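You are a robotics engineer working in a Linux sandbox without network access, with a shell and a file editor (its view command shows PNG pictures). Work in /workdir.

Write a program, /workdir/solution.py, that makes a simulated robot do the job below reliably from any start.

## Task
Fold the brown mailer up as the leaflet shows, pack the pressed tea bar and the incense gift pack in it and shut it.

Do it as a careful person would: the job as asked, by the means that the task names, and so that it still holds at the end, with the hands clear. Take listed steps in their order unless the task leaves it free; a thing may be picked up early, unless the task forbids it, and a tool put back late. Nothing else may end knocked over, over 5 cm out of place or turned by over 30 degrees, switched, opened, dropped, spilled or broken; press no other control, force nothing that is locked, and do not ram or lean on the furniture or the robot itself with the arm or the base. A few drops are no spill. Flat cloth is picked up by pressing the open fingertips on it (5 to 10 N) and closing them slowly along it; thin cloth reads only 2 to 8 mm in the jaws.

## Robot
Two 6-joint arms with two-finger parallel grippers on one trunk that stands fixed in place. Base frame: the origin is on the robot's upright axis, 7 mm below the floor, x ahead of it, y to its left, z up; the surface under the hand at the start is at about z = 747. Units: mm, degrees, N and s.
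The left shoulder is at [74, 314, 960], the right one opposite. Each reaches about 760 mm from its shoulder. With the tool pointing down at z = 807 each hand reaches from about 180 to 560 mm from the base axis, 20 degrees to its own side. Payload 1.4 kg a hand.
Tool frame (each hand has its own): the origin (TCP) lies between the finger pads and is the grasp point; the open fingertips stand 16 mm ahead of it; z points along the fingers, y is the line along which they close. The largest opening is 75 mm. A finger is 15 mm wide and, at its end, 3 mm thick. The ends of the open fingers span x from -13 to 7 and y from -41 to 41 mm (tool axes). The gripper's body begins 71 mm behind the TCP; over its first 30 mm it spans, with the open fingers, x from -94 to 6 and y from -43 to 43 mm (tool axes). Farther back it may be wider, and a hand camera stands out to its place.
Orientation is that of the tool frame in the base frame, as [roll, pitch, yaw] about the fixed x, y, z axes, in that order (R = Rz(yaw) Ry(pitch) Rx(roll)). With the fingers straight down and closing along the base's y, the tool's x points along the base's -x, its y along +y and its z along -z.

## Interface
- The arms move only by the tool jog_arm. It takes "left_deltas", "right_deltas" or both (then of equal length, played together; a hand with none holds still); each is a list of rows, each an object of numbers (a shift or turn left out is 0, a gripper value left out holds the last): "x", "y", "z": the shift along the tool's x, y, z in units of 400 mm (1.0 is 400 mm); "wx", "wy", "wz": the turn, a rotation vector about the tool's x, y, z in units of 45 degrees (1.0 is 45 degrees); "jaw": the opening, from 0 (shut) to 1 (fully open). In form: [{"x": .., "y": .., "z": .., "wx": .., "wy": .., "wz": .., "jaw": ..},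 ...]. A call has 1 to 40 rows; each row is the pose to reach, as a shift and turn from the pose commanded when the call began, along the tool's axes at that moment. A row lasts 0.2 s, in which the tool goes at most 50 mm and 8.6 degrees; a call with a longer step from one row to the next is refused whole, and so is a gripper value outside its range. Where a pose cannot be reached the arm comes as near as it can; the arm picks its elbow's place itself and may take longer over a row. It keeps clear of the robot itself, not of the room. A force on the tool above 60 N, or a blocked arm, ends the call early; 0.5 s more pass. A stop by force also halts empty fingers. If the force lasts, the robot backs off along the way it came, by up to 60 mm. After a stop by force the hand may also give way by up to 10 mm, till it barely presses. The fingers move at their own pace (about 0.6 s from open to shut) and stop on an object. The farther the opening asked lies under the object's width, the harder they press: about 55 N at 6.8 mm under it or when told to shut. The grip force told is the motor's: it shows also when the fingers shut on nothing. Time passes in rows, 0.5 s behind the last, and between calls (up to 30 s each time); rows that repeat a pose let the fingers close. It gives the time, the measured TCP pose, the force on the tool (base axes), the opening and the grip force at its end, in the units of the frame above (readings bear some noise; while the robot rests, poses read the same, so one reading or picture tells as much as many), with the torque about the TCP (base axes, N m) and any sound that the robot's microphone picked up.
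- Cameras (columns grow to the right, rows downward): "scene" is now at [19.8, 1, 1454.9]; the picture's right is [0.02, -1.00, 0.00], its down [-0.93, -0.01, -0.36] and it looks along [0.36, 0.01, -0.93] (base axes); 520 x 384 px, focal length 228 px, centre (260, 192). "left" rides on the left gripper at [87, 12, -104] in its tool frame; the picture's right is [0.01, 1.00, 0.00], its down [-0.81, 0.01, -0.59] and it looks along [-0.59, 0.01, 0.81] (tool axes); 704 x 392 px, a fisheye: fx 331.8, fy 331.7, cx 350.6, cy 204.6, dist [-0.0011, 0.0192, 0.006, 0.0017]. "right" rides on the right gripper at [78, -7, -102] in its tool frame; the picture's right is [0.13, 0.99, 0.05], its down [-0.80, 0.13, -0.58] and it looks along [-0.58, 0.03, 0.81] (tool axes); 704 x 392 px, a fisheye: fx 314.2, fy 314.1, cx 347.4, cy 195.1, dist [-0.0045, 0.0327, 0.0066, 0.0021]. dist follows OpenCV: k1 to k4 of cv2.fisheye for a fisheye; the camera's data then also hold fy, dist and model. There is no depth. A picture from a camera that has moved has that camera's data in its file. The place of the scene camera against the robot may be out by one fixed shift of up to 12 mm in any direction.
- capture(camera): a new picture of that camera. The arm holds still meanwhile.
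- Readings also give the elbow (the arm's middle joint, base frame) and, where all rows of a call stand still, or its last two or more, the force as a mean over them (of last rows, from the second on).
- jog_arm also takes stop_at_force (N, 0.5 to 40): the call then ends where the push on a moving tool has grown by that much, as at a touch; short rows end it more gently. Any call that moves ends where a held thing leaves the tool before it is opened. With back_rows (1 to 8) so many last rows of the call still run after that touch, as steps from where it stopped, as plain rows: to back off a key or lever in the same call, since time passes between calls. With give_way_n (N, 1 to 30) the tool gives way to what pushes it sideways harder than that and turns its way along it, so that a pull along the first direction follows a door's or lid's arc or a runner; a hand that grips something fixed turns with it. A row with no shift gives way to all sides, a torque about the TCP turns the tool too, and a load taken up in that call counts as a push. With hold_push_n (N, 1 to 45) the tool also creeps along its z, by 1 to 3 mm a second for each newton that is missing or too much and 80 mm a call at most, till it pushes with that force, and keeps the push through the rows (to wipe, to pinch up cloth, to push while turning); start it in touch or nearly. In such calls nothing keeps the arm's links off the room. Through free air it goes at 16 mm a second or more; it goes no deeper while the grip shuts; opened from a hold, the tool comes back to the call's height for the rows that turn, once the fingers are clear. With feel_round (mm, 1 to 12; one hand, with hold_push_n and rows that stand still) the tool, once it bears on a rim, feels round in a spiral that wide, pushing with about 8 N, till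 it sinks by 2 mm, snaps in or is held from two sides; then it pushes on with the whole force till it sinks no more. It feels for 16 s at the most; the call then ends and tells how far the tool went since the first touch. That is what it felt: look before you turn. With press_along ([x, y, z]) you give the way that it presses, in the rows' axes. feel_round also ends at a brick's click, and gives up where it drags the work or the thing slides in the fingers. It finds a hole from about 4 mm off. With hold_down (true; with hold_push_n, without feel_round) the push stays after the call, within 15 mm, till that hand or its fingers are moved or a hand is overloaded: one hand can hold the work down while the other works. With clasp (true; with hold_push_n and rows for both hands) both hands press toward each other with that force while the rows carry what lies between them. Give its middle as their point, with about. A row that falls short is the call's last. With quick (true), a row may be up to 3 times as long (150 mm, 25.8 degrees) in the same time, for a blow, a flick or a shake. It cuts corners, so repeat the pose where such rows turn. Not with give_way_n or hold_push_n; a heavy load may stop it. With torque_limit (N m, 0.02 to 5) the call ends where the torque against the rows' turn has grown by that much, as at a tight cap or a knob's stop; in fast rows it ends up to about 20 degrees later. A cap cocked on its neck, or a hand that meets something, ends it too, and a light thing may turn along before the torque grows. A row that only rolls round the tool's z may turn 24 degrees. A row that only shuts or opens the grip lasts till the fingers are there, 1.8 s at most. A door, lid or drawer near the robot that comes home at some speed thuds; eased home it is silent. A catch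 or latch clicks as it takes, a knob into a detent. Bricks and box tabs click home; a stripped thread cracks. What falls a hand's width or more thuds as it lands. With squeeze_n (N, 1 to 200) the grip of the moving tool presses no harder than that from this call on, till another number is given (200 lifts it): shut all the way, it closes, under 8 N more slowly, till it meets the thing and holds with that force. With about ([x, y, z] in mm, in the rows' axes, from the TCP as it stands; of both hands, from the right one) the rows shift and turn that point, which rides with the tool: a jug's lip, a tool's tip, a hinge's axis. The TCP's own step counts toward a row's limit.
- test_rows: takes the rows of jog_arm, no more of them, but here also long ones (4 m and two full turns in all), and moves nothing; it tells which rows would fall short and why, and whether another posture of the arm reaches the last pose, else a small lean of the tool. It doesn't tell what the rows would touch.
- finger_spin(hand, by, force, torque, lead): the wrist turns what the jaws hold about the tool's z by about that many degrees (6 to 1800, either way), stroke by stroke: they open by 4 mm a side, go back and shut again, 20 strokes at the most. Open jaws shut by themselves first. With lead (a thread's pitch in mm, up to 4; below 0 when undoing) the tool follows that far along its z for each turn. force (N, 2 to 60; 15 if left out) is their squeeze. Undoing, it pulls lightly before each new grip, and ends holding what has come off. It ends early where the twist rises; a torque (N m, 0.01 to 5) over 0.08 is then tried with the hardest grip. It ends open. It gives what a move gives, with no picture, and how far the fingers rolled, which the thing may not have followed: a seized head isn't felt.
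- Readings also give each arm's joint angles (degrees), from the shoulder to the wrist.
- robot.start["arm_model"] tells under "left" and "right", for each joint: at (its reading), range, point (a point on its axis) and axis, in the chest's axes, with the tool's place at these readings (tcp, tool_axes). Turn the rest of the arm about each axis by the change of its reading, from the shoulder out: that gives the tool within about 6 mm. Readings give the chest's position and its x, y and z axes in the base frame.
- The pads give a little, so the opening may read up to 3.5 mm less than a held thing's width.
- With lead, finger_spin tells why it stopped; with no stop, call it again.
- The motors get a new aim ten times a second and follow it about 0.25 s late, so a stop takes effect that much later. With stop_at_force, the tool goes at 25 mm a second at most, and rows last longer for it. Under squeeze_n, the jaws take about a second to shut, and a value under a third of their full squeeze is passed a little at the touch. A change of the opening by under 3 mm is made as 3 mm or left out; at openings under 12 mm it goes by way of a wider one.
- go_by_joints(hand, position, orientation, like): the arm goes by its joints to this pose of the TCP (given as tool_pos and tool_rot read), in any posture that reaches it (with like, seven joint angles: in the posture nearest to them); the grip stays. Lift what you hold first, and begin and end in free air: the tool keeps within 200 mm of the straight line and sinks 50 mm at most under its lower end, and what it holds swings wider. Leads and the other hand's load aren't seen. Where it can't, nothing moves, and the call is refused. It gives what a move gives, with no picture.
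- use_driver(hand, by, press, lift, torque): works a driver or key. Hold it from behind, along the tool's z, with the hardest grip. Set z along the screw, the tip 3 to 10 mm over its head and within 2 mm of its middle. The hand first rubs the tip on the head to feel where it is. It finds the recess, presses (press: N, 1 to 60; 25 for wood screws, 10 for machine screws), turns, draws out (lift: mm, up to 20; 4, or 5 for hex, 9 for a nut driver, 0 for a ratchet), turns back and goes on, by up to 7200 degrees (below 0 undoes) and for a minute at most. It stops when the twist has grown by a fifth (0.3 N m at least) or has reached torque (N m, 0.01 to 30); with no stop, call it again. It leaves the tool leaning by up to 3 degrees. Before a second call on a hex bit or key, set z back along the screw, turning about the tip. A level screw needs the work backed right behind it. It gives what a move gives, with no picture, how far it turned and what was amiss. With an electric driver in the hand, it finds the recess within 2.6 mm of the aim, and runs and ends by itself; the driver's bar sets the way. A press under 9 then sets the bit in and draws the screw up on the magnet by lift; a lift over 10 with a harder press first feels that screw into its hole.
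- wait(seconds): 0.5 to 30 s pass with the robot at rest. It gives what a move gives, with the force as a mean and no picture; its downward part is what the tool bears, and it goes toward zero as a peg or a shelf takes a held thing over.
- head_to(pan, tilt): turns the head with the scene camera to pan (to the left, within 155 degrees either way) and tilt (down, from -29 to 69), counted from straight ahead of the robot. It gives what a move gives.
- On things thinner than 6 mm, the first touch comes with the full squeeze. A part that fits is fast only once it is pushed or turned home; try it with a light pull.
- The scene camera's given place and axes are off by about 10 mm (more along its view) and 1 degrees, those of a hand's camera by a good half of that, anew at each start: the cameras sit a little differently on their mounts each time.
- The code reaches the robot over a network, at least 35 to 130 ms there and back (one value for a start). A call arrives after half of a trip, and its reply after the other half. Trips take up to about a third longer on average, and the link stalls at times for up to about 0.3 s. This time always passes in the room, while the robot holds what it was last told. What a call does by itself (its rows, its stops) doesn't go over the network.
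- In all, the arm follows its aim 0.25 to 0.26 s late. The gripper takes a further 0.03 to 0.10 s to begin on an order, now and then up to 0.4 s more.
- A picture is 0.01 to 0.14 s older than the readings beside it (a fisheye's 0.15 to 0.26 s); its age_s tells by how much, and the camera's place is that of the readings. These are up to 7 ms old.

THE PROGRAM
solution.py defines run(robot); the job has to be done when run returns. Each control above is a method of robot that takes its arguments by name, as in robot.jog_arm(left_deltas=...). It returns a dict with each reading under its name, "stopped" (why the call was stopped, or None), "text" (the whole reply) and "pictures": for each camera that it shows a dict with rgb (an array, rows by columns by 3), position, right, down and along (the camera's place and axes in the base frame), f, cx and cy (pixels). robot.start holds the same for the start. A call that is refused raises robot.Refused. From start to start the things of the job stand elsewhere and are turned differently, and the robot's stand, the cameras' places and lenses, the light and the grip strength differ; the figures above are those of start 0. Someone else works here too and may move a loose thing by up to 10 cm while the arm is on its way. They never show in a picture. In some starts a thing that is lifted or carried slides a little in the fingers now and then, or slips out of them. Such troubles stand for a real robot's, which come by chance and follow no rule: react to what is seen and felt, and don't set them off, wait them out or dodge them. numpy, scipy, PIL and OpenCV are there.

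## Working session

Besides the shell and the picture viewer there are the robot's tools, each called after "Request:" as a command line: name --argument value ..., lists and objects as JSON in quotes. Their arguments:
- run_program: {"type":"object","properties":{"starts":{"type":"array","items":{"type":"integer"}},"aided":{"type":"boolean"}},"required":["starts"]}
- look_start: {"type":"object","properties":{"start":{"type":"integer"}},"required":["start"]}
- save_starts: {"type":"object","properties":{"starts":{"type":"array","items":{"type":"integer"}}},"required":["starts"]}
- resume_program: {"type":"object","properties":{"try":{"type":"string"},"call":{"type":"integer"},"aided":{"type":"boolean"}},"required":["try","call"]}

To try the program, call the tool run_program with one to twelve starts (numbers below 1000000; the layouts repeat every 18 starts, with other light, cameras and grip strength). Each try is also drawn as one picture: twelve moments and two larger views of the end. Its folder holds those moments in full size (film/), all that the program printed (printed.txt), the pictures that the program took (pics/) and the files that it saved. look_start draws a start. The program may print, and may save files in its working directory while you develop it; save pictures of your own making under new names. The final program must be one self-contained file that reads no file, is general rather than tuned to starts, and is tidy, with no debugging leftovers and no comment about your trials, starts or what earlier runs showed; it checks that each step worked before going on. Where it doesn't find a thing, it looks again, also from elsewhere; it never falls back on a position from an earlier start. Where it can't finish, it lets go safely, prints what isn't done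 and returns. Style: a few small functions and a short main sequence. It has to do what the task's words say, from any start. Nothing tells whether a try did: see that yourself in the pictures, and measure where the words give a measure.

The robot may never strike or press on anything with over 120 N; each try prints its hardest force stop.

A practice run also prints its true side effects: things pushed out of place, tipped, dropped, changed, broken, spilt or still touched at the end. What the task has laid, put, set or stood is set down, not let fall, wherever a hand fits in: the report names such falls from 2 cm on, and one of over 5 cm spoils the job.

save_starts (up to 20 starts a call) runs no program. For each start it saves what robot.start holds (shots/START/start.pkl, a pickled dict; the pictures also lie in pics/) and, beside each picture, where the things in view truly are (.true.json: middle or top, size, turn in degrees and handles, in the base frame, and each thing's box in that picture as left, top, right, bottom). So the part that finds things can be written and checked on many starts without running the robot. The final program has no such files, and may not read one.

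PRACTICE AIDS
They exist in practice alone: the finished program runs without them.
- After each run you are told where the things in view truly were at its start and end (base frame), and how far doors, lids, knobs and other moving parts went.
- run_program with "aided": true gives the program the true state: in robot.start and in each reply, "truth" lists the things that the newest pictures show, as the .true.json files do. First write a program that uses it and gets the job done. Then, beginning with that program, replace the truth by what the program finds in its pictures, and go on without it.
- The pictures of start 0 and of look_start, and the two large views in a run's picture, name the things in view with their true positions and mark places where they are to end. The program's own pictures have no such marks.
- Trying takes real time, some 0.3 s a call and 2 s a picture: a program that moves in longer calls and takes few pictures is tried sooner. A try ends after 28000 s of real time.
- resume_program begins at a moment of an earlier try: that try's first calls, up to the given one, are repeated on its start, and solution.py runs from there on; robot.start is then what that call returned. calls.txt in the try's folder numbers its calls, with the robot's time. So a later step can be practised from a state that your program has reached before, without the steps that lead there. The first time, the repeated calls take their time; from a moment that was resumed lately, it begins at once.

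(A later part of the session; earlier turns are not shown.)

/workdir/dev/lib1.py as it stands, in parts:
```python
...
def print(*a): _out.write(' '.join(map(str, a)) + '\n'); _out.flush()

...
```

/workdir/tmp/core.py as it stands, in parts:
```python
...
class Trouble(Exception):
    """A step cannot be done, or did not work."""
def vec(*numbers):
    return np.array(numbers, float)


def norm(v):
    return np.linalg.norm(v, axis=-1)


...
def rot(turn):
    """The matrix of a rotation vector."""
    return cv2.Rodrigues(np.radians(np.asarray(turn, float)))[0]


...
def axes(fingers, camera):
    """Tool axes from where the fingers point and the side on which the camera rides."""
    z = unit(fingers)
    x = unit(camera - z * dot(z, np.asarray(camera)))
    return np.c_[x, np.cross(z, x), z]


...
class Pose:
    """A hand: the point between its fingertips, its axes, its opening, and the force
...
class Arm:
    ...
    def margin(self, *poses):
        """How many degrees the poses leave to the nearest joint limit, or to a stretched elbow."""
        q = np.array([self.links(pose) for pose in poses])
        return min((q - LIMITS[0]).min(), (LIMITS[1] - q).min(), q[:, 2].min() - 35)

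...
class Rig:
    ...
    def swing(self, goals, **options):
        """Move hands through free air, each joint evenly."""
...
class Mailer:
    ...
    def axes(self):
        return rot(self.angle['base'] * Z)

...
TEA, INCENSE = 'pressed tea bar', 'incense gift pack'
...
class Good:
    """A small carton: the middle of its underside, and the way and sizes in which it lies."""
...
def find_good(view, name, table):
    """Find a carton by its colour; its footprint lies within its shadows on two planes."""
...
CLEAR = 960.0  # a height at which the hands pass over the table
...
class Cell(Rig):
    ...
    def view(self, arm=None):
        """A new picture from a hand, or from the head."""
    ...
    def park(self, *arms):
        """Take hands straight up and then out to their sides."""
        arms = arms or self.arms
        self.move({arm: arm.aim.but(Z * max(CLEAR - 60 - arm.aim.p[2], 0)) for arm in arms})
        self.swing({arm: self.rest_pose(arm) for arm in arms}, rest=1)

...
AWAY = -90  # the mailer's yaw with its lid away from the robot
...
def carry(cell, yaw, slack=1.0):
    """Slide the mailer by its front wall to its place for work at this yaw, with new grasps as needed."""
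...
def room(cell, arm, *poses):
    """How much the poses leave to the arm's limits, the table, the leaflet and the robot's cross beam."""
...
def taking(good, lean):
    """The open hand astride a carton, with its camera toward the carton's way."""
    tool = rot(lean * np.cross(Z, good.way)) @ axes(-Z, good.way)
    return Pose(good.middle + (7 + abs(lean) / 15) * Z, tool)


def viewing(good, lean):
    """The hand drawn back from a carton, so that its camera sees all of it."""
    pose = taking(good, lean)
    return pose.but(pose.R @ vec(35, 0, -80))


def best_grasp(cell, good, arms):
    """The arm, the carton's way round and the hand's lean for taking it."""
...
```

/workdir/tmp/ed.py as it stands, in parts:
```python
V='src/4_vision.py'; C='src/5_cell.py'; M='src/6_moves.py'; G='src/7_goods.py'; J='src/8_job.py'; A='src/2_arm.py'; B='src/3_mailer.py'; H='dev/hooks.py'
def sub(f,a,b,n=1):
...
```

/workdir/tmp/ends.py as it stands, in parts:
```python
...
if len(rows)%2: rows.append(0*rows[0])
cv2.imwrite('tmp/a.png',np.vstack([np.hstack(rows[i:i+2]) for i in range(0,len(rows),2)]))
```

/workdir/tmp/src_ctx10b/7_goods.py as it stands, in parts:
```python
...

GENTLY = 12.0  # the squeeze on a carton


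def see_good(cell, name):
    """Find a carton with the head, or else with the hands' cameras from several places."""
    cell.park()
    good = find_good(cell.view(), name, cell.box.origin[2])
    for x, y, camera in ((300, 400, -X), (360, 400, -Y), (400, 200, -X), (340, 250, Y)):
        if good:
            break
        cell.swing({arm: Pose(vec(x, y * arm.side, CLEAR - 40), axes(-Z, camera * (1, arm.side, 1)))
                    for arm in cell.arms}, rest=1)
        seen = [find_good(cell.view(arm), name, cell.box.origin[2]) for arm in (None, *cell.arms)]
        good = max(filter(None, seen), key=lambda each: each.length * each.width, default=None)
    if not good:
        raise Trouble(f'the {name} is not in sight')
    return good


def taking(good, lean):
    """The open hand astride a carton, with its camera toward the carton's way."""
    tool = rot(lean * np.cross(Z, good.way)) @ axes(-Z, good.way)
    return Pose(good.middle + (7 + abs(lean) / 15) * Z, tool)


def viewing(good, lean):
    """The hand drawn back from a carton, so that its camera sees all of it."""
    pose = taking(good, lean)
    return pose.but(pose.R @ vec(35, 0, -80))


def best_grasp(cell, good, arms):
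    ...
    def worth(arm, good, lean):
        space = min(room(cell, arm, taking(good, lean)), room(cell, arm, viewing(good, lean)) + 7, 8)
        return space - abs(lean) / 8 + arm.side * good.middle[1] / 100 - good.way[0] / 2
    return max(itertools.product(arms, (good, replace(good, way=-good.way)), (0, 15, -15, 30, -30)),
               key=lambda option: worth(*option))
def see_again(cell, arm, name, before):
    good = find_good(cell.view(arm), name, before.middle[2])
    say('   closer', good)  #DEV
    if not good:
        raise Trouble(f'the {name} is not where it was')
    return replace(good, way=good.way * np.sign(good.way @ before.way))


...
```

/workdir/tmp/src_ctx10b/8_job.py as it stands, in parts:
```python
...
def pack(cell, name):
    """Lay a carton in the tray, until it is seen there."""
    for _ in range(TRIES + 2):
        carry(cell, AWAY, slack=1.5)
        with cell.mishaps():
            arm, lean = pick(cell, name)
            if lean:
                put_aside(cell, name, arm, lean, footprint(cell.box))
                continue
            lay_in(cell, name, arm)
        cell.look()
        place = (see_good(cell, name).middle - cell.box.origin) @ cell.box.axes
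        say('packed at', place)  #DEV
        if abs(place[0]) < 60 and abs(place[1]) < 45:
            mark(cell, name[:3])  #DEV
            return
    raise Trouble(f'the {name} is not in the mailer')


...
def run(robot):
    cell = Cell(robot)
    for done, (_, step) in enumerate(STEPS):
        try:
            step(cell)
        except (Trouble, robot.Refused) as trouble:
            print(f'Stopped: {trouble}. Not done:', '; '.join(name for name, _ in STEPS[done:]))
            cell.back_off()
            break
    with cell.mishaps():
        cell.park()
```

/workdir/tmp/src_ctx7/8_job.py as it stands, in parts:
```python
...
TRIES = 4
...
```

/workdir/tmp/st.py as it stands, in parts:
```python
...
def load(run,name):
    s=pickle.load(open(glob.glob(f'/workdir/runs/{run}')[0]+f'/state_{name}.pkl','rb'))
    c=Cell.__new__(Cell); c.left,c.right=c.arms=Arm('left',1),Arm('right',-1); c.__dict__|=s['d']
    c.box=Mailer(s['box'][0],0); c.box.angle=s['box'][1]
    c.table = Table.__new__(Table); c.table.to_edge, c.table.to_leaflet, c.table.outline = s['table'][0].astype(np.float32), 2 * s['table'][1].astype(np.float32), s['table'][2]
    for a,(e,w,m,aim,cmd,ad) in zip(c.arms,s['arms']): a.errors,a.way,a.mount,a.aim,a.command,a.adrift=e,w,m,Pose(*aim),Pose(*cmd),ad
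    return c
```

```bash
cd /workdir && for d in 090_start115 090_start119 091_start128 091_start129 091_start141; do echo $d; awk 'NF>4' runs/$d/calls.txt | cut -c1-160 | head; done; sed -n 95,240p src/2_arm.py
```

```text
090_start115
090_start119
091_start128
091_start129
091_start141
    def motors(self, q, way, push):
        """The motors' commands with which the links come to rest at q, pushing so."""
        weight, load = self.torques(q, push)
        return q + LINK_GIVE * (load - weight) + MOTOR_GIVE * load + (FRICTION + PLAY) * way

    def order(self, q, way, aim):
        """The same as a pose to command."""
        q = self.motors(q, way, aim.push)
        if abs(q - q.clip(*LIMITS)).max() > 8:
            raise Trouble(f'the {self.name} hand cannot reach {aim.p.round()}')
        return self.nominal(q.clip(*LIMITS)).but(gap=aim.gap)

    @property
    def pose(self):
        pose = self.true_pose(self.solve(self.read), self.way, self.aim.push)
        return pose.but(gap=self.read.gap)


def rows_for(start, orders):
    """The rows of jog_arm that lead from a commanded pose through further ones."""
    rows = []
    for order in orders:
        shift = start.R.T @ (order.p - start.p - TIP * (order.R - start.R)[:, 2])
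        numbers = [*shift / 400, *turn_of(start.R.T @ order.R) / 45, np.clip(order.gap / 75, 0, 1)]
        rows.append(dict(zip(('x', 'y', 'z', 'wx', 'wy', 'wz', 'jaw'), map(float, numbers))))
    return rows


class Rig:
    """Both arms, moved along paths of true poses."""

    def __init__(self, robot):
        self.robot, self.clicks = robot, 0
        self.left, self.right = self.arms = Arm('left', 1), Arm('right', -1)
        self.note(robot.wait(seconds=0.5))
        for arm in self.arms:
            arm.command = arm.aim = arm.read

    def note(self, reply):
        self.reply = reply
        self.clicks += reply['text'].count('click')
        for arm in self.arms:
            tool = Rotation.from_euler('xyz', reply[arm.name + '_tool_rot'], degrees=True).as_matrix()
            arm.read = Pose(reply[arm.name + '_tool_pos'] + TIP * tool[:, 2], tool,
                            reply[arm.name + '_finger_gap'])

    def wait(self, seconds):
        self.note(self.robot.wait(seconds=seconds))

    def send(self, rows, **options):
        """Command rows of {arm: pose}. Card that gives way in the jaws ends a call and slackens
        both arms; they are then brought back to their commands and go on."""
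        while rows:
            fine, last = [], {arm: arm.command for arm in self.arms}
            for row in rows:
                parts = max(last[arm].steps_to(pose, 46, 8.4) for arm, pose in row.items())
                fine += [last | {arm: last[arm].toward(pose, (k + 1) / parts) for arm, pose in row.items()}
                         for k in range(parts)]
                last = last | row
            moving, done = list(rows[0]), min(len(fine), 40)
            self.note(self.robot.jog_arm(**options, **{
                arm.name + '_deltas': rows_for(arm.command, [row[arm] for row in fine[:done]]) for arm in moving}))
            short = re.search(r'short by [1-9]', self.reply['text'])
            why = self.reply['stopped'] or ('a hand fell short' if short else '')
            for arm in self.arms:
                arm.command = arm.read.but(gap=fine[done - 1][arm].gap) if why else fine[done - 1][arm]
                arm.adrift |= bool(why)
            if 'left the tool' in why:
                row = re.search(r'row (\d+)', self.reply['text'])
                moving, done = self.arms, (int(row[1]) if row else done) - 1
            elif why:
                for arm in self.arms:
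                    arm.aim = arm.pose.but(gap=arm.command.gap)
                raise Trouble(why)
            rows = [{arm: row[arm] for arm in moving} for row in fine[done:]]

    def play(self, tracks, rest=0, **options):
        """Play tracks of (link angles, aim), one pair a row."""
        orders = {arm: [] for arm in tracks}
        for arm, track in tracks.items():
            before = arm.nearest(arm.aim)
            for q, aim in track + track[-1:] * rest:
                arm.way, before = np.clip(arm.way + (q - before) / 0.1, -1, 1), q
                orders[arm].append(arm.order(q, arm.way, aim))
        self.send([dict(zip(orders, row)) for row in zip(*orders.values())], **options)
        for arm, track in tracks.items():
            arm.aim = track[-1][1]

    def move(self, paths, speed=30, turn=6, **options):
        """Move hands in straight lines through their poses, at so many mm and degrees a row."""
        paths = {arm: path if isinstance(path, list) else [path] for arm, path in paths.items()}
        tracks, at = {arm: [] for arm in paths}, {arm: arm.aim for arm in paths}
        for leg in range(max(map(len, paths.values()))):
            goals = {arm: path[min(leg, len(path) - 1)] for arm, path in paths.items()}
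            count = max(max(at[arm].steps_to(goal, speed, turn),
                            math.ceil(norm(goal.push - at[arm].push) / 6),
                            math.ceil(abs(goal.gap - at[arm].gap) / min(2 * speed, 25)))
                        for arm, goal in goals.items())
            for arm, goal in goals.items():
                aims = [at[arm].toward(goal, (k + 1) / count) for k in range(count)]
                tracks[arm] += [(arm.nearest(aim), aim) for aim in aims]
            at = goals
        self.play(tracks, **options)

    def grip(self, arm, gap, squeeze=200.0):
        """Open or shut the jaws where the hand is."""
        self.play({arm: [(arm.nearest(arm.aim), arm.aim.but(gap=gap))]}, rest=4, squeeze_n=squeeze)

    def follow(self, stages, limit=math.inf, **options):
        """Move hands through stages of {arm: pose}, aiming past each by as much as they fall short."""
        leads = dict.fromkeys(self.arms, 0.0)
        for stage in stages:
            for _ in range(3):
                self.move({arm: pose.but(leads[arm]) for arm, pose in stage.items()}, **options)
                misses = {arm: pose.p - arm.pose.p for arm, pose in stage.items()}
                leads |= {arm: (leads[arm] + 0.7 * miss).clip(-18, 18) for arm, miss in misses.items()}
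                worst = norm(list(misses.values())).max()
                if worst < 3.5:
                    break
            if worst > limit:
                raise Trouble('the card does not give way')

    def swing(self, goals, **options):
        """Move hands through free air, each joint evenly."""
        for arm in goals:
            if arm.adrift:
                self.anchor(arm)
        ends = {arm: (arm.nearest(arm.aim), arm.nearest(goal)) for arm, goal in goals.items()}
        count = math.ceil(max(max(abs(b - a).max() / 6, 2) for a, b in ends.values()))
        self.play({arm: [(q, goals[arm]) for q in np.linspace(a, b, count + 1)[1:]]
                   for arm, (a, b) in ends.items()}, **options)

    def anchor(self, arm):
        """After a move that was cut short, give the arm a known command again."""
        pose = arm.nominal(arm.solve(arm.read).clip(LIMITS[0] + 3, LIMITS[1] - 3))
        try:
            self.note(self.robot.go_by_joints(
                hand=arm.name, position=(pose.p - TIP * pose.R[:, 2]).tolist(),
                orientation=Rotation.from_matrix(pose.R).as_euler('xyz', degrees=True).tolist(),
                like=self.reply[arm.name + '_joint angles']))
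        except self.robot.Refused:
            return
        arm.command, arm.adrift = pose.but(gap=arm.aim.gap), False
        arm.aim = arm.pose.but(gap=arm.aim.gap)
```

View /workdir/runs/091_start141/film.png

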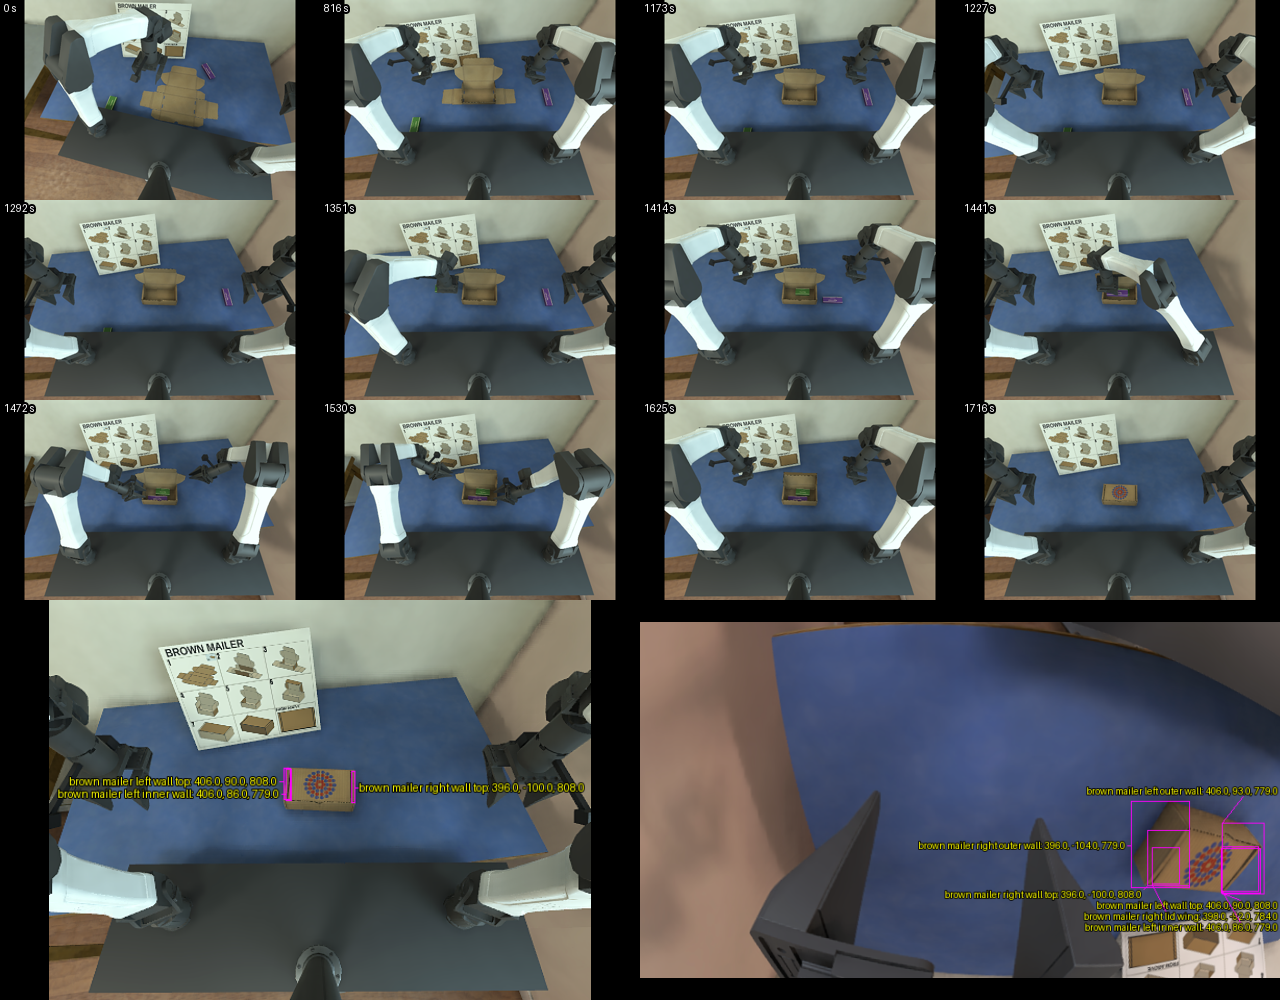

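```bash
cd /workdir && cat > tmp/seq.py <<'EOF'
import sys,glob,numpy as np,cv2
d=glob.glob('runs/'+sys.argv[1]+'*')[0];t0,t1=map(float,sys.argv[2:4]);cams=sys.argv[4];cols=int(sys.argv[5]);w=int(sys.argv[6])
C=[l.split() for l in open(d+'/calls.txt')];C=[c for c in C if c[3]=='capture']
n=lambda f:int(f.split('/')[-1].split('_')[0])
P=sorted([f for f in glob.glob(d+'/pics/*.png') if n(f)>0],key=n)
print(len(C),len(P));P=P[-len(C):]
T=[]
for c,f in zip(C,P):
    if t0<=float(c[1])<=t1 and f.split('_')[-1][0] in cams:
        im=cv2.imread(f);im=cv2.resize(im,(w,w*im.shape[0]//im.shape[1]),interpolation=cv2.INTER_AREA)[:w*392//704]
        cv2.putText(im,c[0]+' '+c[1][:-2]+f.split('_')[-1][0],(2,14),0,.5,(0,255,255),1);T.append(im)
print(len(T))
while len(T)%cols:T.append(0*T[0])
cv2.imwrite('tmp/a.png',np.vstack([np.hstack(T[i:i+cols]) for i in range(0,len(T),cols)]))
EOF
python3 tmp/seq.py 091_start141 1135 1345 sl 6 230
```

```text
256 256
59
```

View /workdir/tmp/a.png

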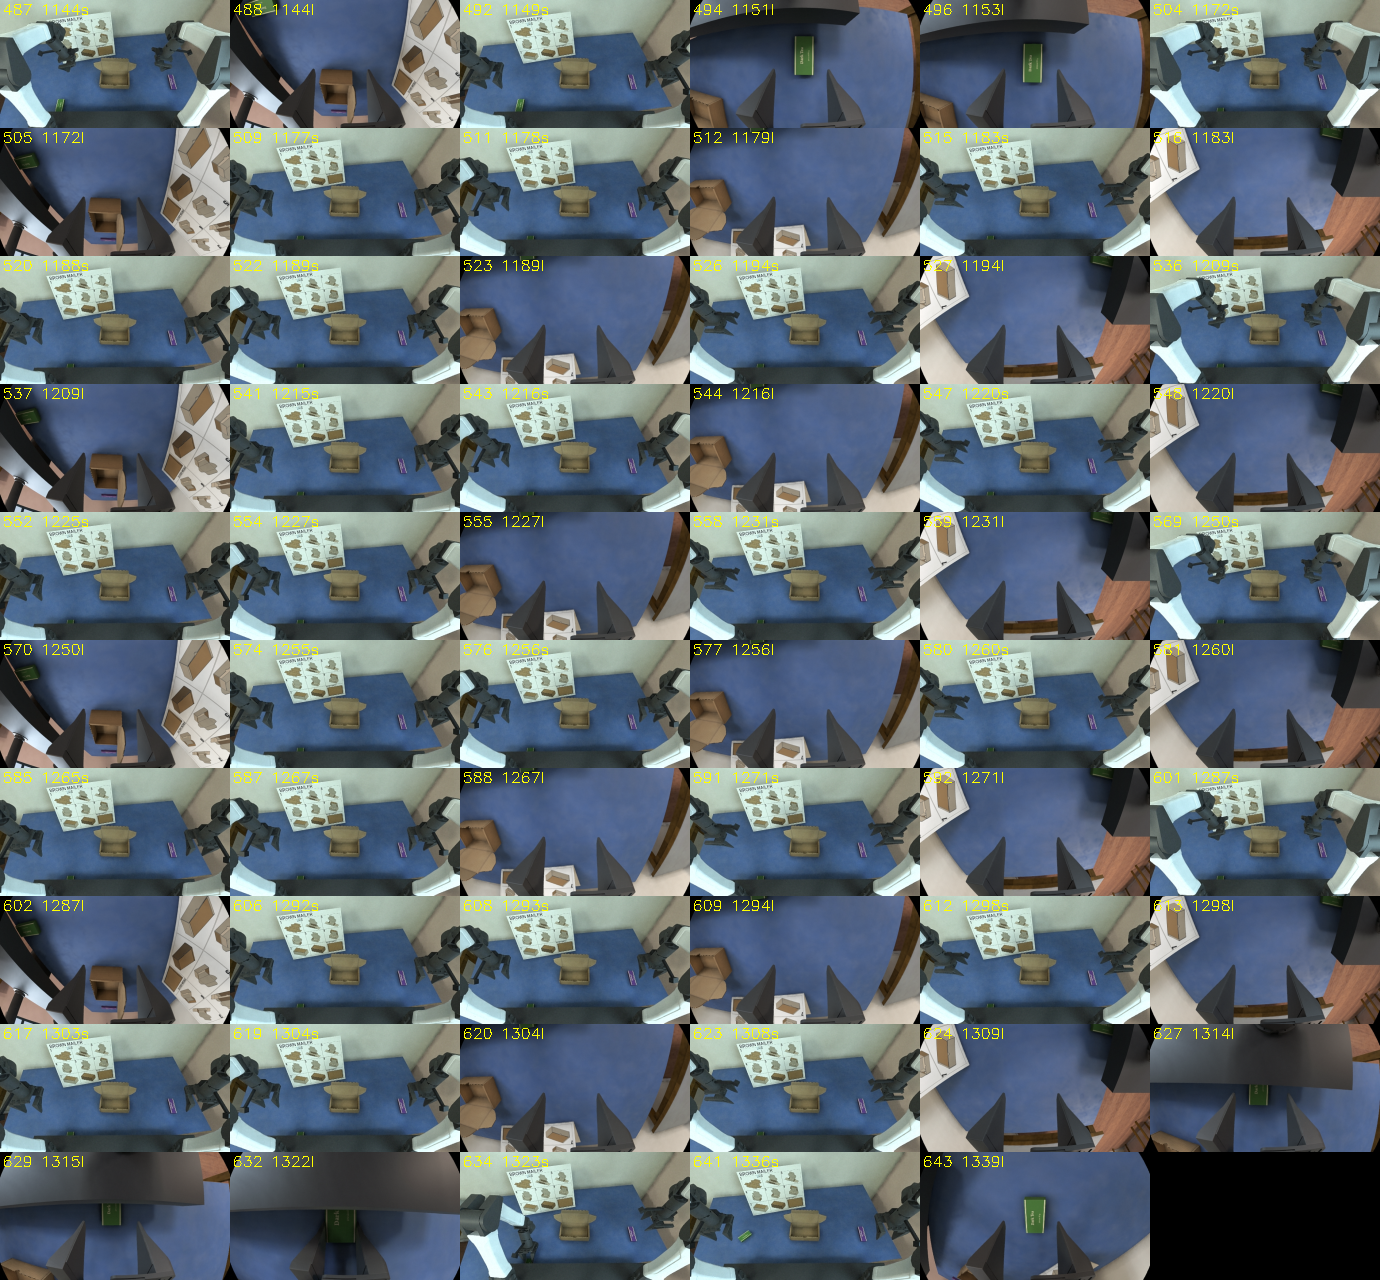

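```bash
cd /workdir && cat > tmp/seq2.py <<'EOF'
import sys,glob,numpy as np,cv2
rows=[]
for spec in sys.argv[1:]:
    r,t0,t1=spec.split(':');d=glob.glob('runs/'+r+'*')[0]
    C=[l.split() for l in open(d+'/calls.txt')];C=[c for c in C if c[3]=='capture']
    n=lambda f:int(f.split('/')[-1].split('_')[0])
    P=sorted([f for f in glob.glob(d+'/pics/*.png') if n(f)>0],key=n)[-len(C):]
    print(r,' '.join(c[0]+f.split('_')[-1][0]+'@'+c[1][:-2] for c,f in zip(C,P) if float(t0)<=float(c[1])<=float(t1)))
EOF
python3 tmp/seq2.py 090_start115:1085:1215 091_start128:980:1130 091_start129:1200:1400;  python3 tmp/seq.py 090_start115 1095 1160 sr 6 230
```

```text
090_start115 482s@1094 483l@1094 484r@1094 487s@1099 489r@1101 497s@1120 498l@1121 499r@1121 502s@1125 505s@1128 507r@1130 510r@1136 514s@1143 516s@1145 518s@1147 525s@1166 526l@1166 527r@1167 530s@1171 533s@1174 535l@1176 538l@1183 542s@1188 544s@1190 546s@1192 552s@1204 553l@1205 554r@1205 557s@1209 559s@1214
091_start128 442s@981 443l@981 444r@981 446s@985 448s@992 451s@996 452l@996 456s@1010 474s@1048 480s@1062 481l@1062 482r@1063 485s@1067 487l@1070 490l@1076 501s@1094 502l@1094 503r@1094 506s@1099 509s@1101 511l@1103 514l@1109 518s@1115 520s@1117 522s@1119
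091_start129 547s@1217 548l@1217 549r@1217 552s@1223 554s@1227 564s@1255 565l@1255 566r@1255 568s@1260 570s@1266 573s@1270 574l@1270 578s@1284 594s@1318 600s@1333 601l@1333 602r@1333 605s@1338 607r@1341 610r@1347 614s@1352 616s@1353 618s@1355 625s@1374 626l@1374 627r@1374 630s@1379 633s@1381 635l@1383
177 177
11
```

View /workdir/tmp/a.png

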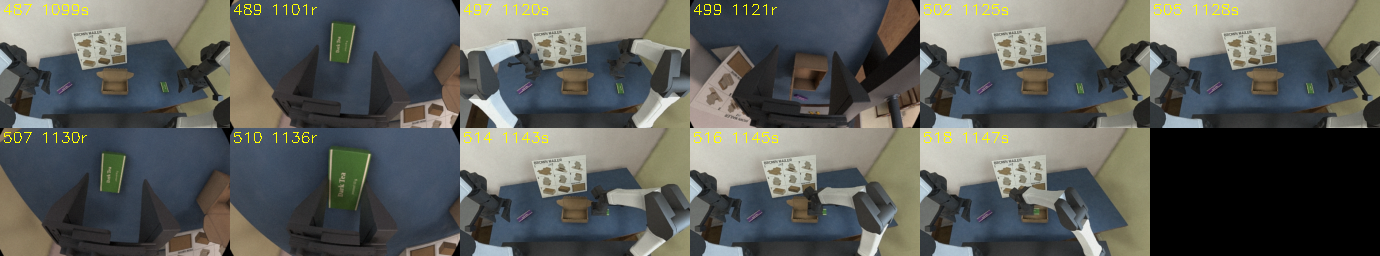

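```bash
cd /workdir && sed -n '/^class Good/,/^class Table/p' src/4_vision.py; sed -n '/^def hand_parts/,/^class Arm/p' src/2_arm.py; grep -n "def margin" -A8 src/2_arm.py; grep -n "def find_good" -B12 -A3 src/*.py | head -30
```

```text
class Good:
    """A small carton: the middle of its underside, and the way and sizes in which it lies."""
    middle: np.ndarray
    way: np.ndarray
    length: float
    width: float


def find_good(view, name, table):
    """Find a carton by its colour; its footprint lies within its shadows on two planes."""
    tint = view.tint[name] * (view.hidden == 0)
    coarse, shown = view.from_above(tint, table + THICK)
    coarse = cv2.GaussianBlur(coarse.clip(0) * shown, (0, 0), 1.5) * (abs(GROUND - (430, 0)) < (330, 750)).all(2)
    if coarse.max() < 0.14:
        return None
    grid = GROUND.reshape(-1, 2)[coarse.argmax()] + np.dstack(np.meshgrid(*[np.arange(-140, 141)] * 2))
    fine, shown = view.from_above(tint, table + THICK, grid)
    mask = cv2.morphologyEx(np.uint8((fine > 0.45 * coarse.max()) & shown), cv2.MORPH_OPEN, np.ones((2, 2)))
    labels = cv2.connectedComponents(cv2.dilate(mask, np.ones((11, 11))))[1]
    points = grid[(labels == labels[140, 140]) & (mask > 0)]
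    if len(points) < 500:
        return None
    top = cv2.convexHull(points.astype(np.float32))[:, 0]
    bottom = view.shadow(np.c_[top, np.full(len(top), table + THICK)], table).astype(np.float32)
    area, common = cv2.intersectConvexConvex(top, bottom)
    if not 600 < area < 7500:
        return None
    middle, sizes, yaw = cv2.minAreaRect(common)
    return Good(vec(*middle, table), rot((yaw + 90 * (sizes[1] > sizes[0])) * Z) @ X, max(sizes), min(sizes))


def footprint(*mailers):
    """A map of how far each place lies from the card."""
    return distance_to(sum(filled(GROUND.shape[:2], (mailer.outline()[:, :2] - GROUND[0, 0]) / CELL)
                           for mailer in mailers))


class Table:
90:    def margin(self, *poses):
91-        """How many degrees the poses leave to the nearest joint limit, or to a stretched elbow."""
92-        q = np.array([self.links(pose) for pose in poses])
93-        return min((q - LIMITS[0]).min(), (LIMITS[1] - q).min(), q[:, 2].min() - 35)
94-
95-    def motors(self, q, way, push):
96-        """The motors' commands with which the links come to rest at q, pushing so."""
97-        weight, load = self.torques(q, push)
98-        return q + LINK_GIVE * (load - weight) + MOTOR_GIVE * load + (FRICTION + PLAY) * way
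src/4_vision.py-276-    return best if count > 200 and missing(views[0], best) < 2500 else None
src/4_vision.py-277-
src/4_vision.py-278-
src/4_vision.py-279-@dataclass(frozen=True)
src/4_vision.py-280-class Good:
src/4_vision.py-281-    """A small carton: the middle of its underside, and the way and sizes in which it lies."""
src/4_vision.py-282-    middle: np.ndarray
src/4_vision.py-283-    way: np.ndarray
src/4_vision.py-284-    length: float
src/4_vision.py-285-    width: float
src/4_vision.py-286-
src/4_vision.py-287-
src/4_vision.py:288:def find_good(view, name, table):
src/4_vision.py-289-    """Find a carton by its colour; its footprint lies within its shadows on two planes."""
src/4_vision.py-290-    tint = view.tint[name] * (view.hidden == 0)
src/4_vision.py-291-    coarse, shown = view.from_above(tint, table + THICK)
```

```bash
cd /workdir; cmp solution.py tmp/final_2.py && echo same; cp -r src tmp/src_final2; sed -n 1,60p src/2_arm.py | cut -c1-150; grep -n "def hand_parts" -A16 src/*.py | cut -c1-170; cat tmp/st.py
```

```text
same
# ---------------------------------------------------------------- arms

TIP = 16.0
DOWN = axes(-Z, -X)
LIMITS = vec((-148, -88, 16, -88, 2, -118), (173, 118, 175, 88, 178, 118))
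MOTOR_GIVE = np.degrees(1 / vec(80, 80, 80, 10, 10, 10))  # degrees per N m, shown by the readings
LINK_GIVE = vec(0, 0, 0, 0.8, 0.8, 0.8)  # degrees per N m, not shown by them
FRICTION = vec(0.25, 0.78, 0.6, 0.45, 0.47, 0.42)  # how far a motor trails its command
PLAY = vec(0.2, 0, 0, 0, 0, 0)  # how far a link trails its motor
# Likely sizes of an arm's errors: its joint zeros, and the shift and tilt of its shoulder.
ARM_DOUBT = vec(0.6, 0.6, 0.6, 2.5, 2.5, 2.5, 8, 4, 0.5, 0.6, 0.6)


class Arm:
    """One arm: its kinematics, its calibration and what it was last told."""

    def __init__(self, name, side):
        self.name, self.side = name, side
        self.shoulder = vec(60, 300 * side, 960)
        self.errors = np.zeros(len(ARM_DOUBT))
        self.way = np.zeros(6)
        self.mount = self.aim = self.command = self.read = None
        self.adrift = False

    def chain(self, q):
        """The joints' places and axes, and the tool's place and axes."""
        side = self.side
        swing = rot(-side * q[0] * Z)
        across = swing[:, 1]
        upper = self.shoulder + 20 * swing[:, 0]
        elbow = upper + swing @ rot(q[1] * Y) @ vec(0, 0, 264)
        wrist = elbow + swing @ rot((q[1] + q[2] - 90) * Y) @ vec(245, 0, 60)
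        pitch = swing @ rot((q[1] + q[2] + q[3] - 180) * Y)
        hand = wrist - 74 * pitch[:, 2]
        tool = pitch @ rot(side * (q[4] - 90) * X) @ rot(side * q[5] * Z) @ DOWN
        places = vec(self.shoulder, upper, elbow, wrist, hand, hand)
        spindles = vec(-side * Z, across, across, across, side * pitch[:, 0], -side * tool[:, 2])
        return places, spindles, hand + tool @ vec(44, 0, 166.3 + TIP), tool

    def nominal(self, q):
        return Pose(*self.chain(q)[2:])

    def solve(self, pose):
        """The nominal joint angles of a pose; out of reach, they lie outside the limits."""
        hand = pose.p - pose.R @ vec(44, 0, 166.3 + TIP) - self.shoulder
        swing = atan2d(hand[1], hand[0])
        rest = Rotation.from_matrix(rot(-swing * Z) @ pose.R @ DOWN.T)
        pitch, lean, roll = rest.as_euler('YXZ', degrees=True)
        out, up = norm(hand[:2]) - 20 + 74 * sind(pitch), hand[2] + 74 * cosd(pitch)
        upper, fore = 264.0, 252.24
        stretch = (out ** 2 + up ** 2 - upper ** 2 - fore ** 2) / (2 * upper * fore)
        bend = math.degrees(math.acos(min(stretch, 1)))
        lift = atan2d(out, up) - atan2d(fore * sind(bend), upper + fore * cosd(bend))
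        elbow = bend + 13.76 - 300 * max(stretch - 1, 0)
        return vec(-self.side * swing, lift, elbow, pitch + 180 - lift - elbow,
                   90 + self.side * lean, self.side * roll)

    def torques(self, q, push):
        """The joints' torques from the hand's weight, and those needed for a push."""
        places, spindles, tip, tool = self.chain(q)
src/4_vision.py:45:def hand_parts(pose):
src/4_vision.py-46-    """The fingers, body and camera of a hand, each as the corners of a convex piece."""
src/4_vision.py-47-    finger = np.r_[block((-7, 7), (0, 3), (0,)), block((-70, 9), (0, 26), (-72, -84))]
src/4_vision.py-48-    parts = [(finger + Y * pose.gap / 2) * (1, side, 1) for side in (1, -1)]
src/4_vision.py-49-    parts += [block((-94, 9), (-45, 45), (-78, -125)), block((-78, -10), (-34, 34), (-125, -225))]
src/4_vision.py-50-    parts += [block((0, 105), (-22, 22), (-105, -150))]
src/4_vision.py-51-    return [pose.p + part @ pose.R.T for part in parts]
src/4_vision.py-52-
src/4_vision.py-53-
src/4_vision.py-54-def arm_parts(arm, pose):
src/4_vision.py-55-    """The upper arm, the forearm, the wrist and the motor that stands out from the wrist."""
src/4_vision.py-56-    joints, spindles, _, _ = arm.chain(arm.solve(pose))
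src/4_vision.py-57-    motor = [joints[4] + arm.side * spindles[4] * out for out in (55, 85)]
src/4_vision.py-58-    forearm = [*joints[2:4], joints[2] + 60 * np.cross(unit(joints[3] - joints[2]), spindles[2])]
src/4_vision.py-59-    ball = unit(block(*[(-1, 0, 1)] * 3))
src/4_vision.py-60-    return [np.vstack([point + size * ball for point in points])
src/4_vision.py-61-            for points, size in ((joints[1:3], 42), (forearm, 42), (joints[3:5], 33), (motor, 33))]
import pickle,glob,sys,numpy as np
sys.path.insert(0,'/workdir/tmp')
exec(open('/workdir/tmp/core.py').read())
np.set_printoptions(precision=1,suppress=True,linewidth=200)
say=print
def load(run,name):
    s=pickle.load(open(glob.glob(f'/workdir/runs/{run}')[0]+f'/state_{name}.pkl','rb'))
    c=Cell.__new__(Cell); c.left,c.right=c.arms=Arm('left',1),Arm('right',-1); c.__dict__|=s['d']
    c.box=Mailer(s['box'][0],0); c.box.angle=s['box'][1]
    c.table = Table.__new__(Table); c.table.to_edge, c.table.to_leaflet, c.table.outline = s['table'][0].astype(np.float32), 2 * s['table'][1].astype(np.float32), s['table'][2]
    for a,(e,w,m,aim,cmd,ad) in zip(c.arms,s['arms']): a.errors,a.way,a.mount,a.aim,a.command,a.adrift=e,w,m,Pose(*aim),Pose(*cmd),ad
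    return c
```

```bash
cd /workdir && ./mk final && cat > tmp/cov.py <<'EOF'
exec(open('/workdir/tmp/st.py').read())
import json,collections
c=load('084_start10','pre'); c.table.to_leaflet[:]=400
for a in c.arms: a.errors=a.errors*0
rng=np.random.default_rng(0)
G=[]
for s in range(18):
    T={}
    for f in glob.glob(f'/workdir/shots/{s}/**/*.true.json',recursive=True):
        j=json.load(open(f)); j=j if isinstance(j,list) else j.get('things',j.get('truth'))
        for t in j: T[t['name']]=t
    for n in (TEA,INCENSE):
        if n in T: G.append((s,n,T[n]['centre'],T[n]['yaw']))
print(len(G))
bad=0;N=0;CASES=[]
for s,n,p,yaw in G:
    o=''
    for k in range(8):
        d=80*rot(45*k*Z)@X
        g=Good(vec(*p[:2],c.box.origin[2])+d,rot(yaw*Z)@X,80,35)
        arm,g,lean=best_grasp(c,g,c.arms)
        t,v=room(c,arm,taking(g,lean)),room(c,arm,viewing(g,lean))
        far=arm.margin(taking(g,lean))<0 and norm((g.middle-arm.shoulder)[:2])>400
        N+=1
        if min(t,v)<-4 and not far: bad+=1;o+=' [%d,%d l%d t%d v%d]'%(*g.middle[:2],lean,t,v)
        elif far: o+=' far'
    if o: print(s,n[:3],round(yaw),o)
print(bad,N)
EOF
python3 tmp/cov.py
```

```text
36
5 inc 53  [202,394 l-30 t-18 v-12] [179,338 l-30 t-42 v-36] [202,281 l-30 t-18 v-12]
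7 inc -143  [180,297 l-30 t-44 v-36] [157,241 l-30 t-67 v-59] [180,184 l-30 t-43 v-36]
8 inc -17  [219,199 l-30 t-4 v4] [196,143 l-30 t-27 v-18] [219,86 l-30 t-4 v4]
11 pre -92  far far far far farTraceback (most recent call last):
  File "/workdir/tmp/cov.py", line 21, in <module>
    arm,g,lean=best_grasp(c,g,c.arms)
               ~~~~~~~~~~^^^^^^^^^^^^
  File "<string>", line 1699, in best_grasp
  File "<string>", line 1700, in <lambda>
  File "<string>", line 1697, in worth
  File "<string>", line 1264, in room
  File "<string>", line 1248, in as_told
  File "<string>", line 179, in links
  File "<string>", line 152, in solve
ValueError: math domain error
```

```bash
cd /workdir && sed -i 's/math.acos(min(stretch, 1))/math.acos(max(min(stretch, 1), -1))/' src/2_arm.py && sed -n 60,90p src/2_arm.py && ./mk final && python3 tmp/cov.py
```

```text
        places, spindles, tip, tool = self.chain(q)

        def of(point, force):
            return dot(spindles, np.cross(point - places, force)) / 1000
        weight = of(tip + tool @ vec(-35, 0, -111), -8.8 * Z) + of(places[4], -7.0 * Z)
        return weight, of(tip, push[:3]) + spindles @ push[3:]

    def true_pose(self, q, way, push=np.zeros(6), errors=None):
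        """Where the hand really is at these motor readings."""
        errors = self.errors if errors is None else errors
        weight, load = self.torques(q, push)
        pose = self.nominal(q + errors[:6] + LINK_GIVE * (weight - load) - PLAY * way)
        tilt = rot(vec(*errors[9:], 0))
        return Pose(self.shoulder + errors[6:9] + tilt @ (pose.p - self.shoulder), tilt @ pose.R)

    def links(self, pose):
        """The angles at which the links bring the hand really to a pose."""
        tilt = rot(vec(*self.errors[9:], 0)).T
        place = self.shoulder + tilt @ (pose.p - self.shoulder - self.errors[6:9])
        return self.solve(Pose(place, tilt @ pose.R)) - self.errors[:6]

    def nearest(self, pose):
        """The same, but a pose that is too far away is drawn in at its height."""
        inward = unit((self.shoulder - pose.p) * (1, 1, 0))
        for by in range(0, 200, 3):
            q = self.links(pose.but(by * inward))
            if q[2] > 27 and q[3] < 87:
                break
        return q

    def margin(self, *poses):
36
5 inc 53  [202,394 l-30 t-18 v-12] [179,338 l-30 t-42 v-36] [202,281 l-30 t-18 v-12]
7 inc -143  [180,297 l-30 t-44 v-36] [157,241 l-30 t-67 v-59] [180,184 l-30 t-43 v-36]
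8 inc -17  [219,199 l-30 t-4 v4] [196,143 l-30 t-27 v-18] [219,86 l-30 t-4 v4]
11 pre -92  far far far far far
15 pre -180  [168,407 l-30 t-50 v-40] [145,351 l-30 t-74 v-64] [168,294 l-30 t-50 v-41]
15 inc 33  far
16 pre 70  far far
12 288
```

```bash
cd /workdir && python3 - <<'EOF'
def sub(p,a,b):
    s=open(p).read(); assert s.count(a)==1,(p,a,s.count(a)); open(p,'w').write(s.replace(a,b))
G='src/7_goods.py';J='src/8_job.py'
s=open(G).read()
a=s.index('def see_good');b=s.index('def viewing')
s=s[:a]+'''def see_good(cell, name):
    """Find a carton with the head; if that shows little of it, also with the hands from several places."""
    cell.park()
    seen = [find_good(cell.view(), name, cell.box.origin[2])]
    for x, y, camera in ((300, 400, -X), (300, 470, Y), (360, 400, -Y), (400, 200, -X), (340, 250, Y)):
        if any(good.length > WHOLE for good in filter(None, seen)):
            break
        cell.swing({arm: Pose(vec(x, y * arm.side, CLEAR - 40), axes(-Z, camera * (1, arm.side, 1)))
                    for arm in cell.arms}, rest=1)
        seen += [find_good(cell.view(arm), name, cell.box.origin[2]) for arm in (None, *cell.arms)]
    if not any(seen):
        raise Trouble(f'the {name} is not in sight')
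    return max(filter(None, seen), key=lambda good: good.length * good.width)


def taking(good, lean):
    """The open hand astride a carton, with its camera toward the carton's way."""
    tool = rot(lean * np.cross(Z, good.way)) @ axes(-Z, good.way)
    to_end = max(good.length / 2 - 14, 0) if lean == BY_END else 0
    return Pose(good.middle - to_end * good.way + (7 + abs(lean) / 15) * Z, tool)


'''+s[b:]
open(G,'w').write(s)
sub(G,'''GENTLY = 12.0  # the squeeze on a carton
''','''GENTLY = 12.0  # the squeeze on a carton
WHOLE = 62.0  # a carton that looks shorter than this is partly hidden
BY_END = -38  # the lean with which the hand reaches under the robot's beam for a carton's end
''')
sub(G,'''        return space - abs(lean) / 8 + arm.side * good.middle[1] / 100 - good.way[0] / 2
    return max(itertools.product(arms, (good, replace(good, way=-good.way)), (0, 15, -15, 30, -30)),''',
'''        return space - abs(lean) / 8 + arm.side * good.middle[1] / 100 - good.way[0] / 2 - 3 * (lean == BY_END)
    return max(itertools.product(arms, (good, replace(good, way=-good.way)), (0, 15, -15, 30, -30, BY_END)),''')
sub(G,'''    return replace(good, way=good.way * np.sign(good.way @ before.way))''',
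'''    way = good.way if good.length > WHOLE else before.way
    return replace(good, way=way * np.sign(way @ before.way))''')
sub(J,"    for _ in range(TRIES + 2):\n        carry(cell, AWAY, slack=1.5)","    for _ in range(2 * TRIES):\n        carry(cell, AWAY, slack=1.5)")
EOF
./mk final; python3 tmp/cov.py; grep -h "^pick\|closer" runs/084_*/out.txt runs/070_*/out.txt | python3 -c "
import sys,re
for l in sys.stdin:
    m=re.search(r'length=([\d.]+), width=([\d.]+)',l)
    print((l.split()[1][0] if l.startswith('pick') else '>')+'%dx%d'%(float(m[1]),float(m[2])),end=' ')
"
```

```text
36
5 inc 53  [179,338 l-38 t-14 v-1]
7 inc -143  [180,297 l-38 t-6 v10] [157,241 l-38 t-30 v-12] [180,184 l-38 t-6 v10]
11 pre -92  far far far far far
15 pre -180  [168,407 l-38 t-4 v14] [145,351 l-38 t-27 v-5] [168,294 l-38 t-4 v15]
15 inc 33  far
16 pre 70  far far
7 288
p81x33 >80x37 >80x37 i118x22 >122x33 >122x35 p80x37 >80x37 >80x37 i118x29 >121x32 >121x32 p87x41 >89x44 >88x41 p87x39 >87x44 >87x44 i103x25 >109x30 >110x29 p92x38 >90x46 >89x42 i112x28 >108x30 >108x29 p92x40 >89x41 >89x41 i110x29 >108x29 >107x28 i116x16 >116x32 >116x31 p98x40 >93x46 >92x43 i111x17 >117x31 >119x30 p78x23 >82x37 p82x37 >82x40 >82x39 i106x23 >108x27 >106x27 p83x24 >86x38 p86x38 >86x41 >89x40 i104x16 >107x28 >105x28 i106x25 >109x31 >110x31 i114x20 >116x31 >118x31 p95x39 >94x47 >92x43 i109x18 >120x32 >124x31 p82x36 >84x40 >84x37 i108x17 >112x29 >111x28 p82x35 >84x40 >84x39 i107x14 >112x28 >110x28 i117x30 >120x32 >114x31 p83x37 >84x43 >84x42 i118x19 >120x31 >113x31 p90x38 >89x46 >87x41 i84x27 >119x29 i119x29 >119x29 >115x29 p90x39 >88x43 >87x45 i119x31 >118x33 >117x31 p84x36 >86x42 i104x13 >106x27 >106x27 p84x35 >86x42 >86x42 i99x12 >107x26 >108x26 i102x15 >106x28 >71x27 i102x16 >107x28 >73x27 i100x16 >107x27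 >72x27 i101x16 >107x28 >72x27 i102x17 >106x27 >72x27 p85x28 >85x39 >85x38 p83x34 >86x40 >84x38 i104x23 >103x28 >102x28 p90x36 >89x42 >87x40 i107x14 >106x27 >106x27 p89x38 >89x40 >88x40 i102x23 >107x27 >106x28 i112x17 >116x32 >118x31 p94x37 >94x43 >94x43 i108x16 >118x31 >122x31 p82x33 >84x37 >83x37 i106x15 >111x28 >110x28 p80x32 >84x38 >84x37 i106x12 >111x28 >110x28 p90x36 >92x43 >92x43 p87x36 >92x42 >92x42 i105x25 >110x28 >109x28 i103x15 >108x28 >107x27 i113x29 >120x31 i113x29 >120x34 >120x35 p85x39 >86x41 >86x43 i116x28 >120x33 >120x32 p89x36 >88x45 >88x41 i79x25 >120x30 i120x30 >120x29 p89x38 >87x39 >87x40 i42x27 >119x29 i119x29 >115x30 >119x30 i116x26 >119x34 >120x31 p92x38 >95x42 >95x40 i113x22 >117x29 >116x29 p91x40 >93x45 >94x44 i109x18 >116x29 >119x30 p98x38 >94x43 >93x41 p93x38 >94x44 >94x43 i101x29 >112x29 >112x29 
```

```bash
cd /workdir && python3 - <<'EOF'
def sub(p,a,b):
    s=open(p).read(); assert s.count(a)==1,(p,a,s.count(a)); open(p,'w').write(s.replace(a,b))
sub('src/8_job.py',"except (Trouble, robot.Refused) as trouble:","except (Trouble, robot.Refused, ValueError, cv2.error) as trouble:")
EOF
./mk final; python3 - <<'EOF'
exec(open('/workdir/tmp/st.py').read())
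c=load('084_start10','pre')
for x, y, camera in ((300, 400, -X), (300, 470, Y), (360, 400, -Y), (400, 200, -X), (340, 250, Y)):
    print([(round(a.margin(p)),round(room(c,a,p))) for a in c.arms for p in [Pose(vec(x, y * a.side, CLEAR - 40), axes(-Z, camera * (1, a.side, 1)))]])
EOF
./dd 2>&1 | tail -45; ./mk full
```

```text
[(17, 10), (23, 8)]
[(0, 0), (3, 3)]
[(15, 15), (22, 22)]
[(9, 9), (16, 16)]
[(17, 17), (23, 23)]
LAYOUT 0
    shove right [190. -51.   0.] [0. 1. 0.] 65 -16.88172407846718
    shove right [190. -51.   0.] [0. 1. 0.] 35 -18.77767295537556
   blank leaflet:-2(r[ 406 -217  897] f0 swing)
LAYOUT 1
   blank leaflet:-2(r[ 411 -299  891] f0 swing)
LAYOUT 2
LAYOUT 3
    shove left [-190.  -51.    0.] [-0.  1.  0.] 95 -1.865512013022351
   blank leaflet:17(r[ 332 -414  891] f0 swing)
   carry margin:-3(r[337 104 815] f0 move)
LAYOUT 4
LAYOUT 5
LAYOUT 6
   blank leaflet:20(r[ 405 -325  892] f0 swing)
   raise_back leaflet:8(r[ 347 -209  757] f0 move)
   fold_ear leaflet:20(r[ 478 -156  795] f0 swing)
   finish_sides/finish_side/close_side/roll_side beam:0(r[376 -72 793] f10 move)
   wing/fold_wing leaflet:6(r[ 469 -142  845] f0 swing)
LAYOUT 7
    shove right [190. -51.   0.] [0. 1. 0.] 65 -2.868508219436344
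   blank leaflet:14(r[ 412 -314  884] f0 swing)
LAYOUT 8
LAYOUT 9
LAYOUT 10
LAYOUT 11
   pick margin:-3(r[ 587 -379  754] f0 move)
LAYOUT 12
   look/look/withdraw margin:-2(r[ 516 -462  839] f0 move)
   raise_front margin:-3(r[ 516 -461  826] f0 swing)
   raise_front/withdraw margin:-2(r[ 516 -462  839] f0 move)
LAYOUT 13
   blank leaflet:2(r[ 450 -222  892] f0 swing)
LAYOUT 14
   carry margin:-2(l[ 337 -101  818] f0 move)
LAYOUT 15
    shove left [-190.  -51.    0.] [-0.  1.  0.] 95 -12.004225895123456
    shove left [-190.  -51.    0.] [-0.  1.  0.] 95 -9.788419502009136
   blank leaflet:-2(r[ 391 -310  897] f0 swing)
LAYOUT 16
LAYOUT 17
```

```bash
cd /workdir && sed -i 's/(300, 470, Y)/(320, 440, Y)/' src/7_goods.py && ./mk full
```

```text
(no output)
```

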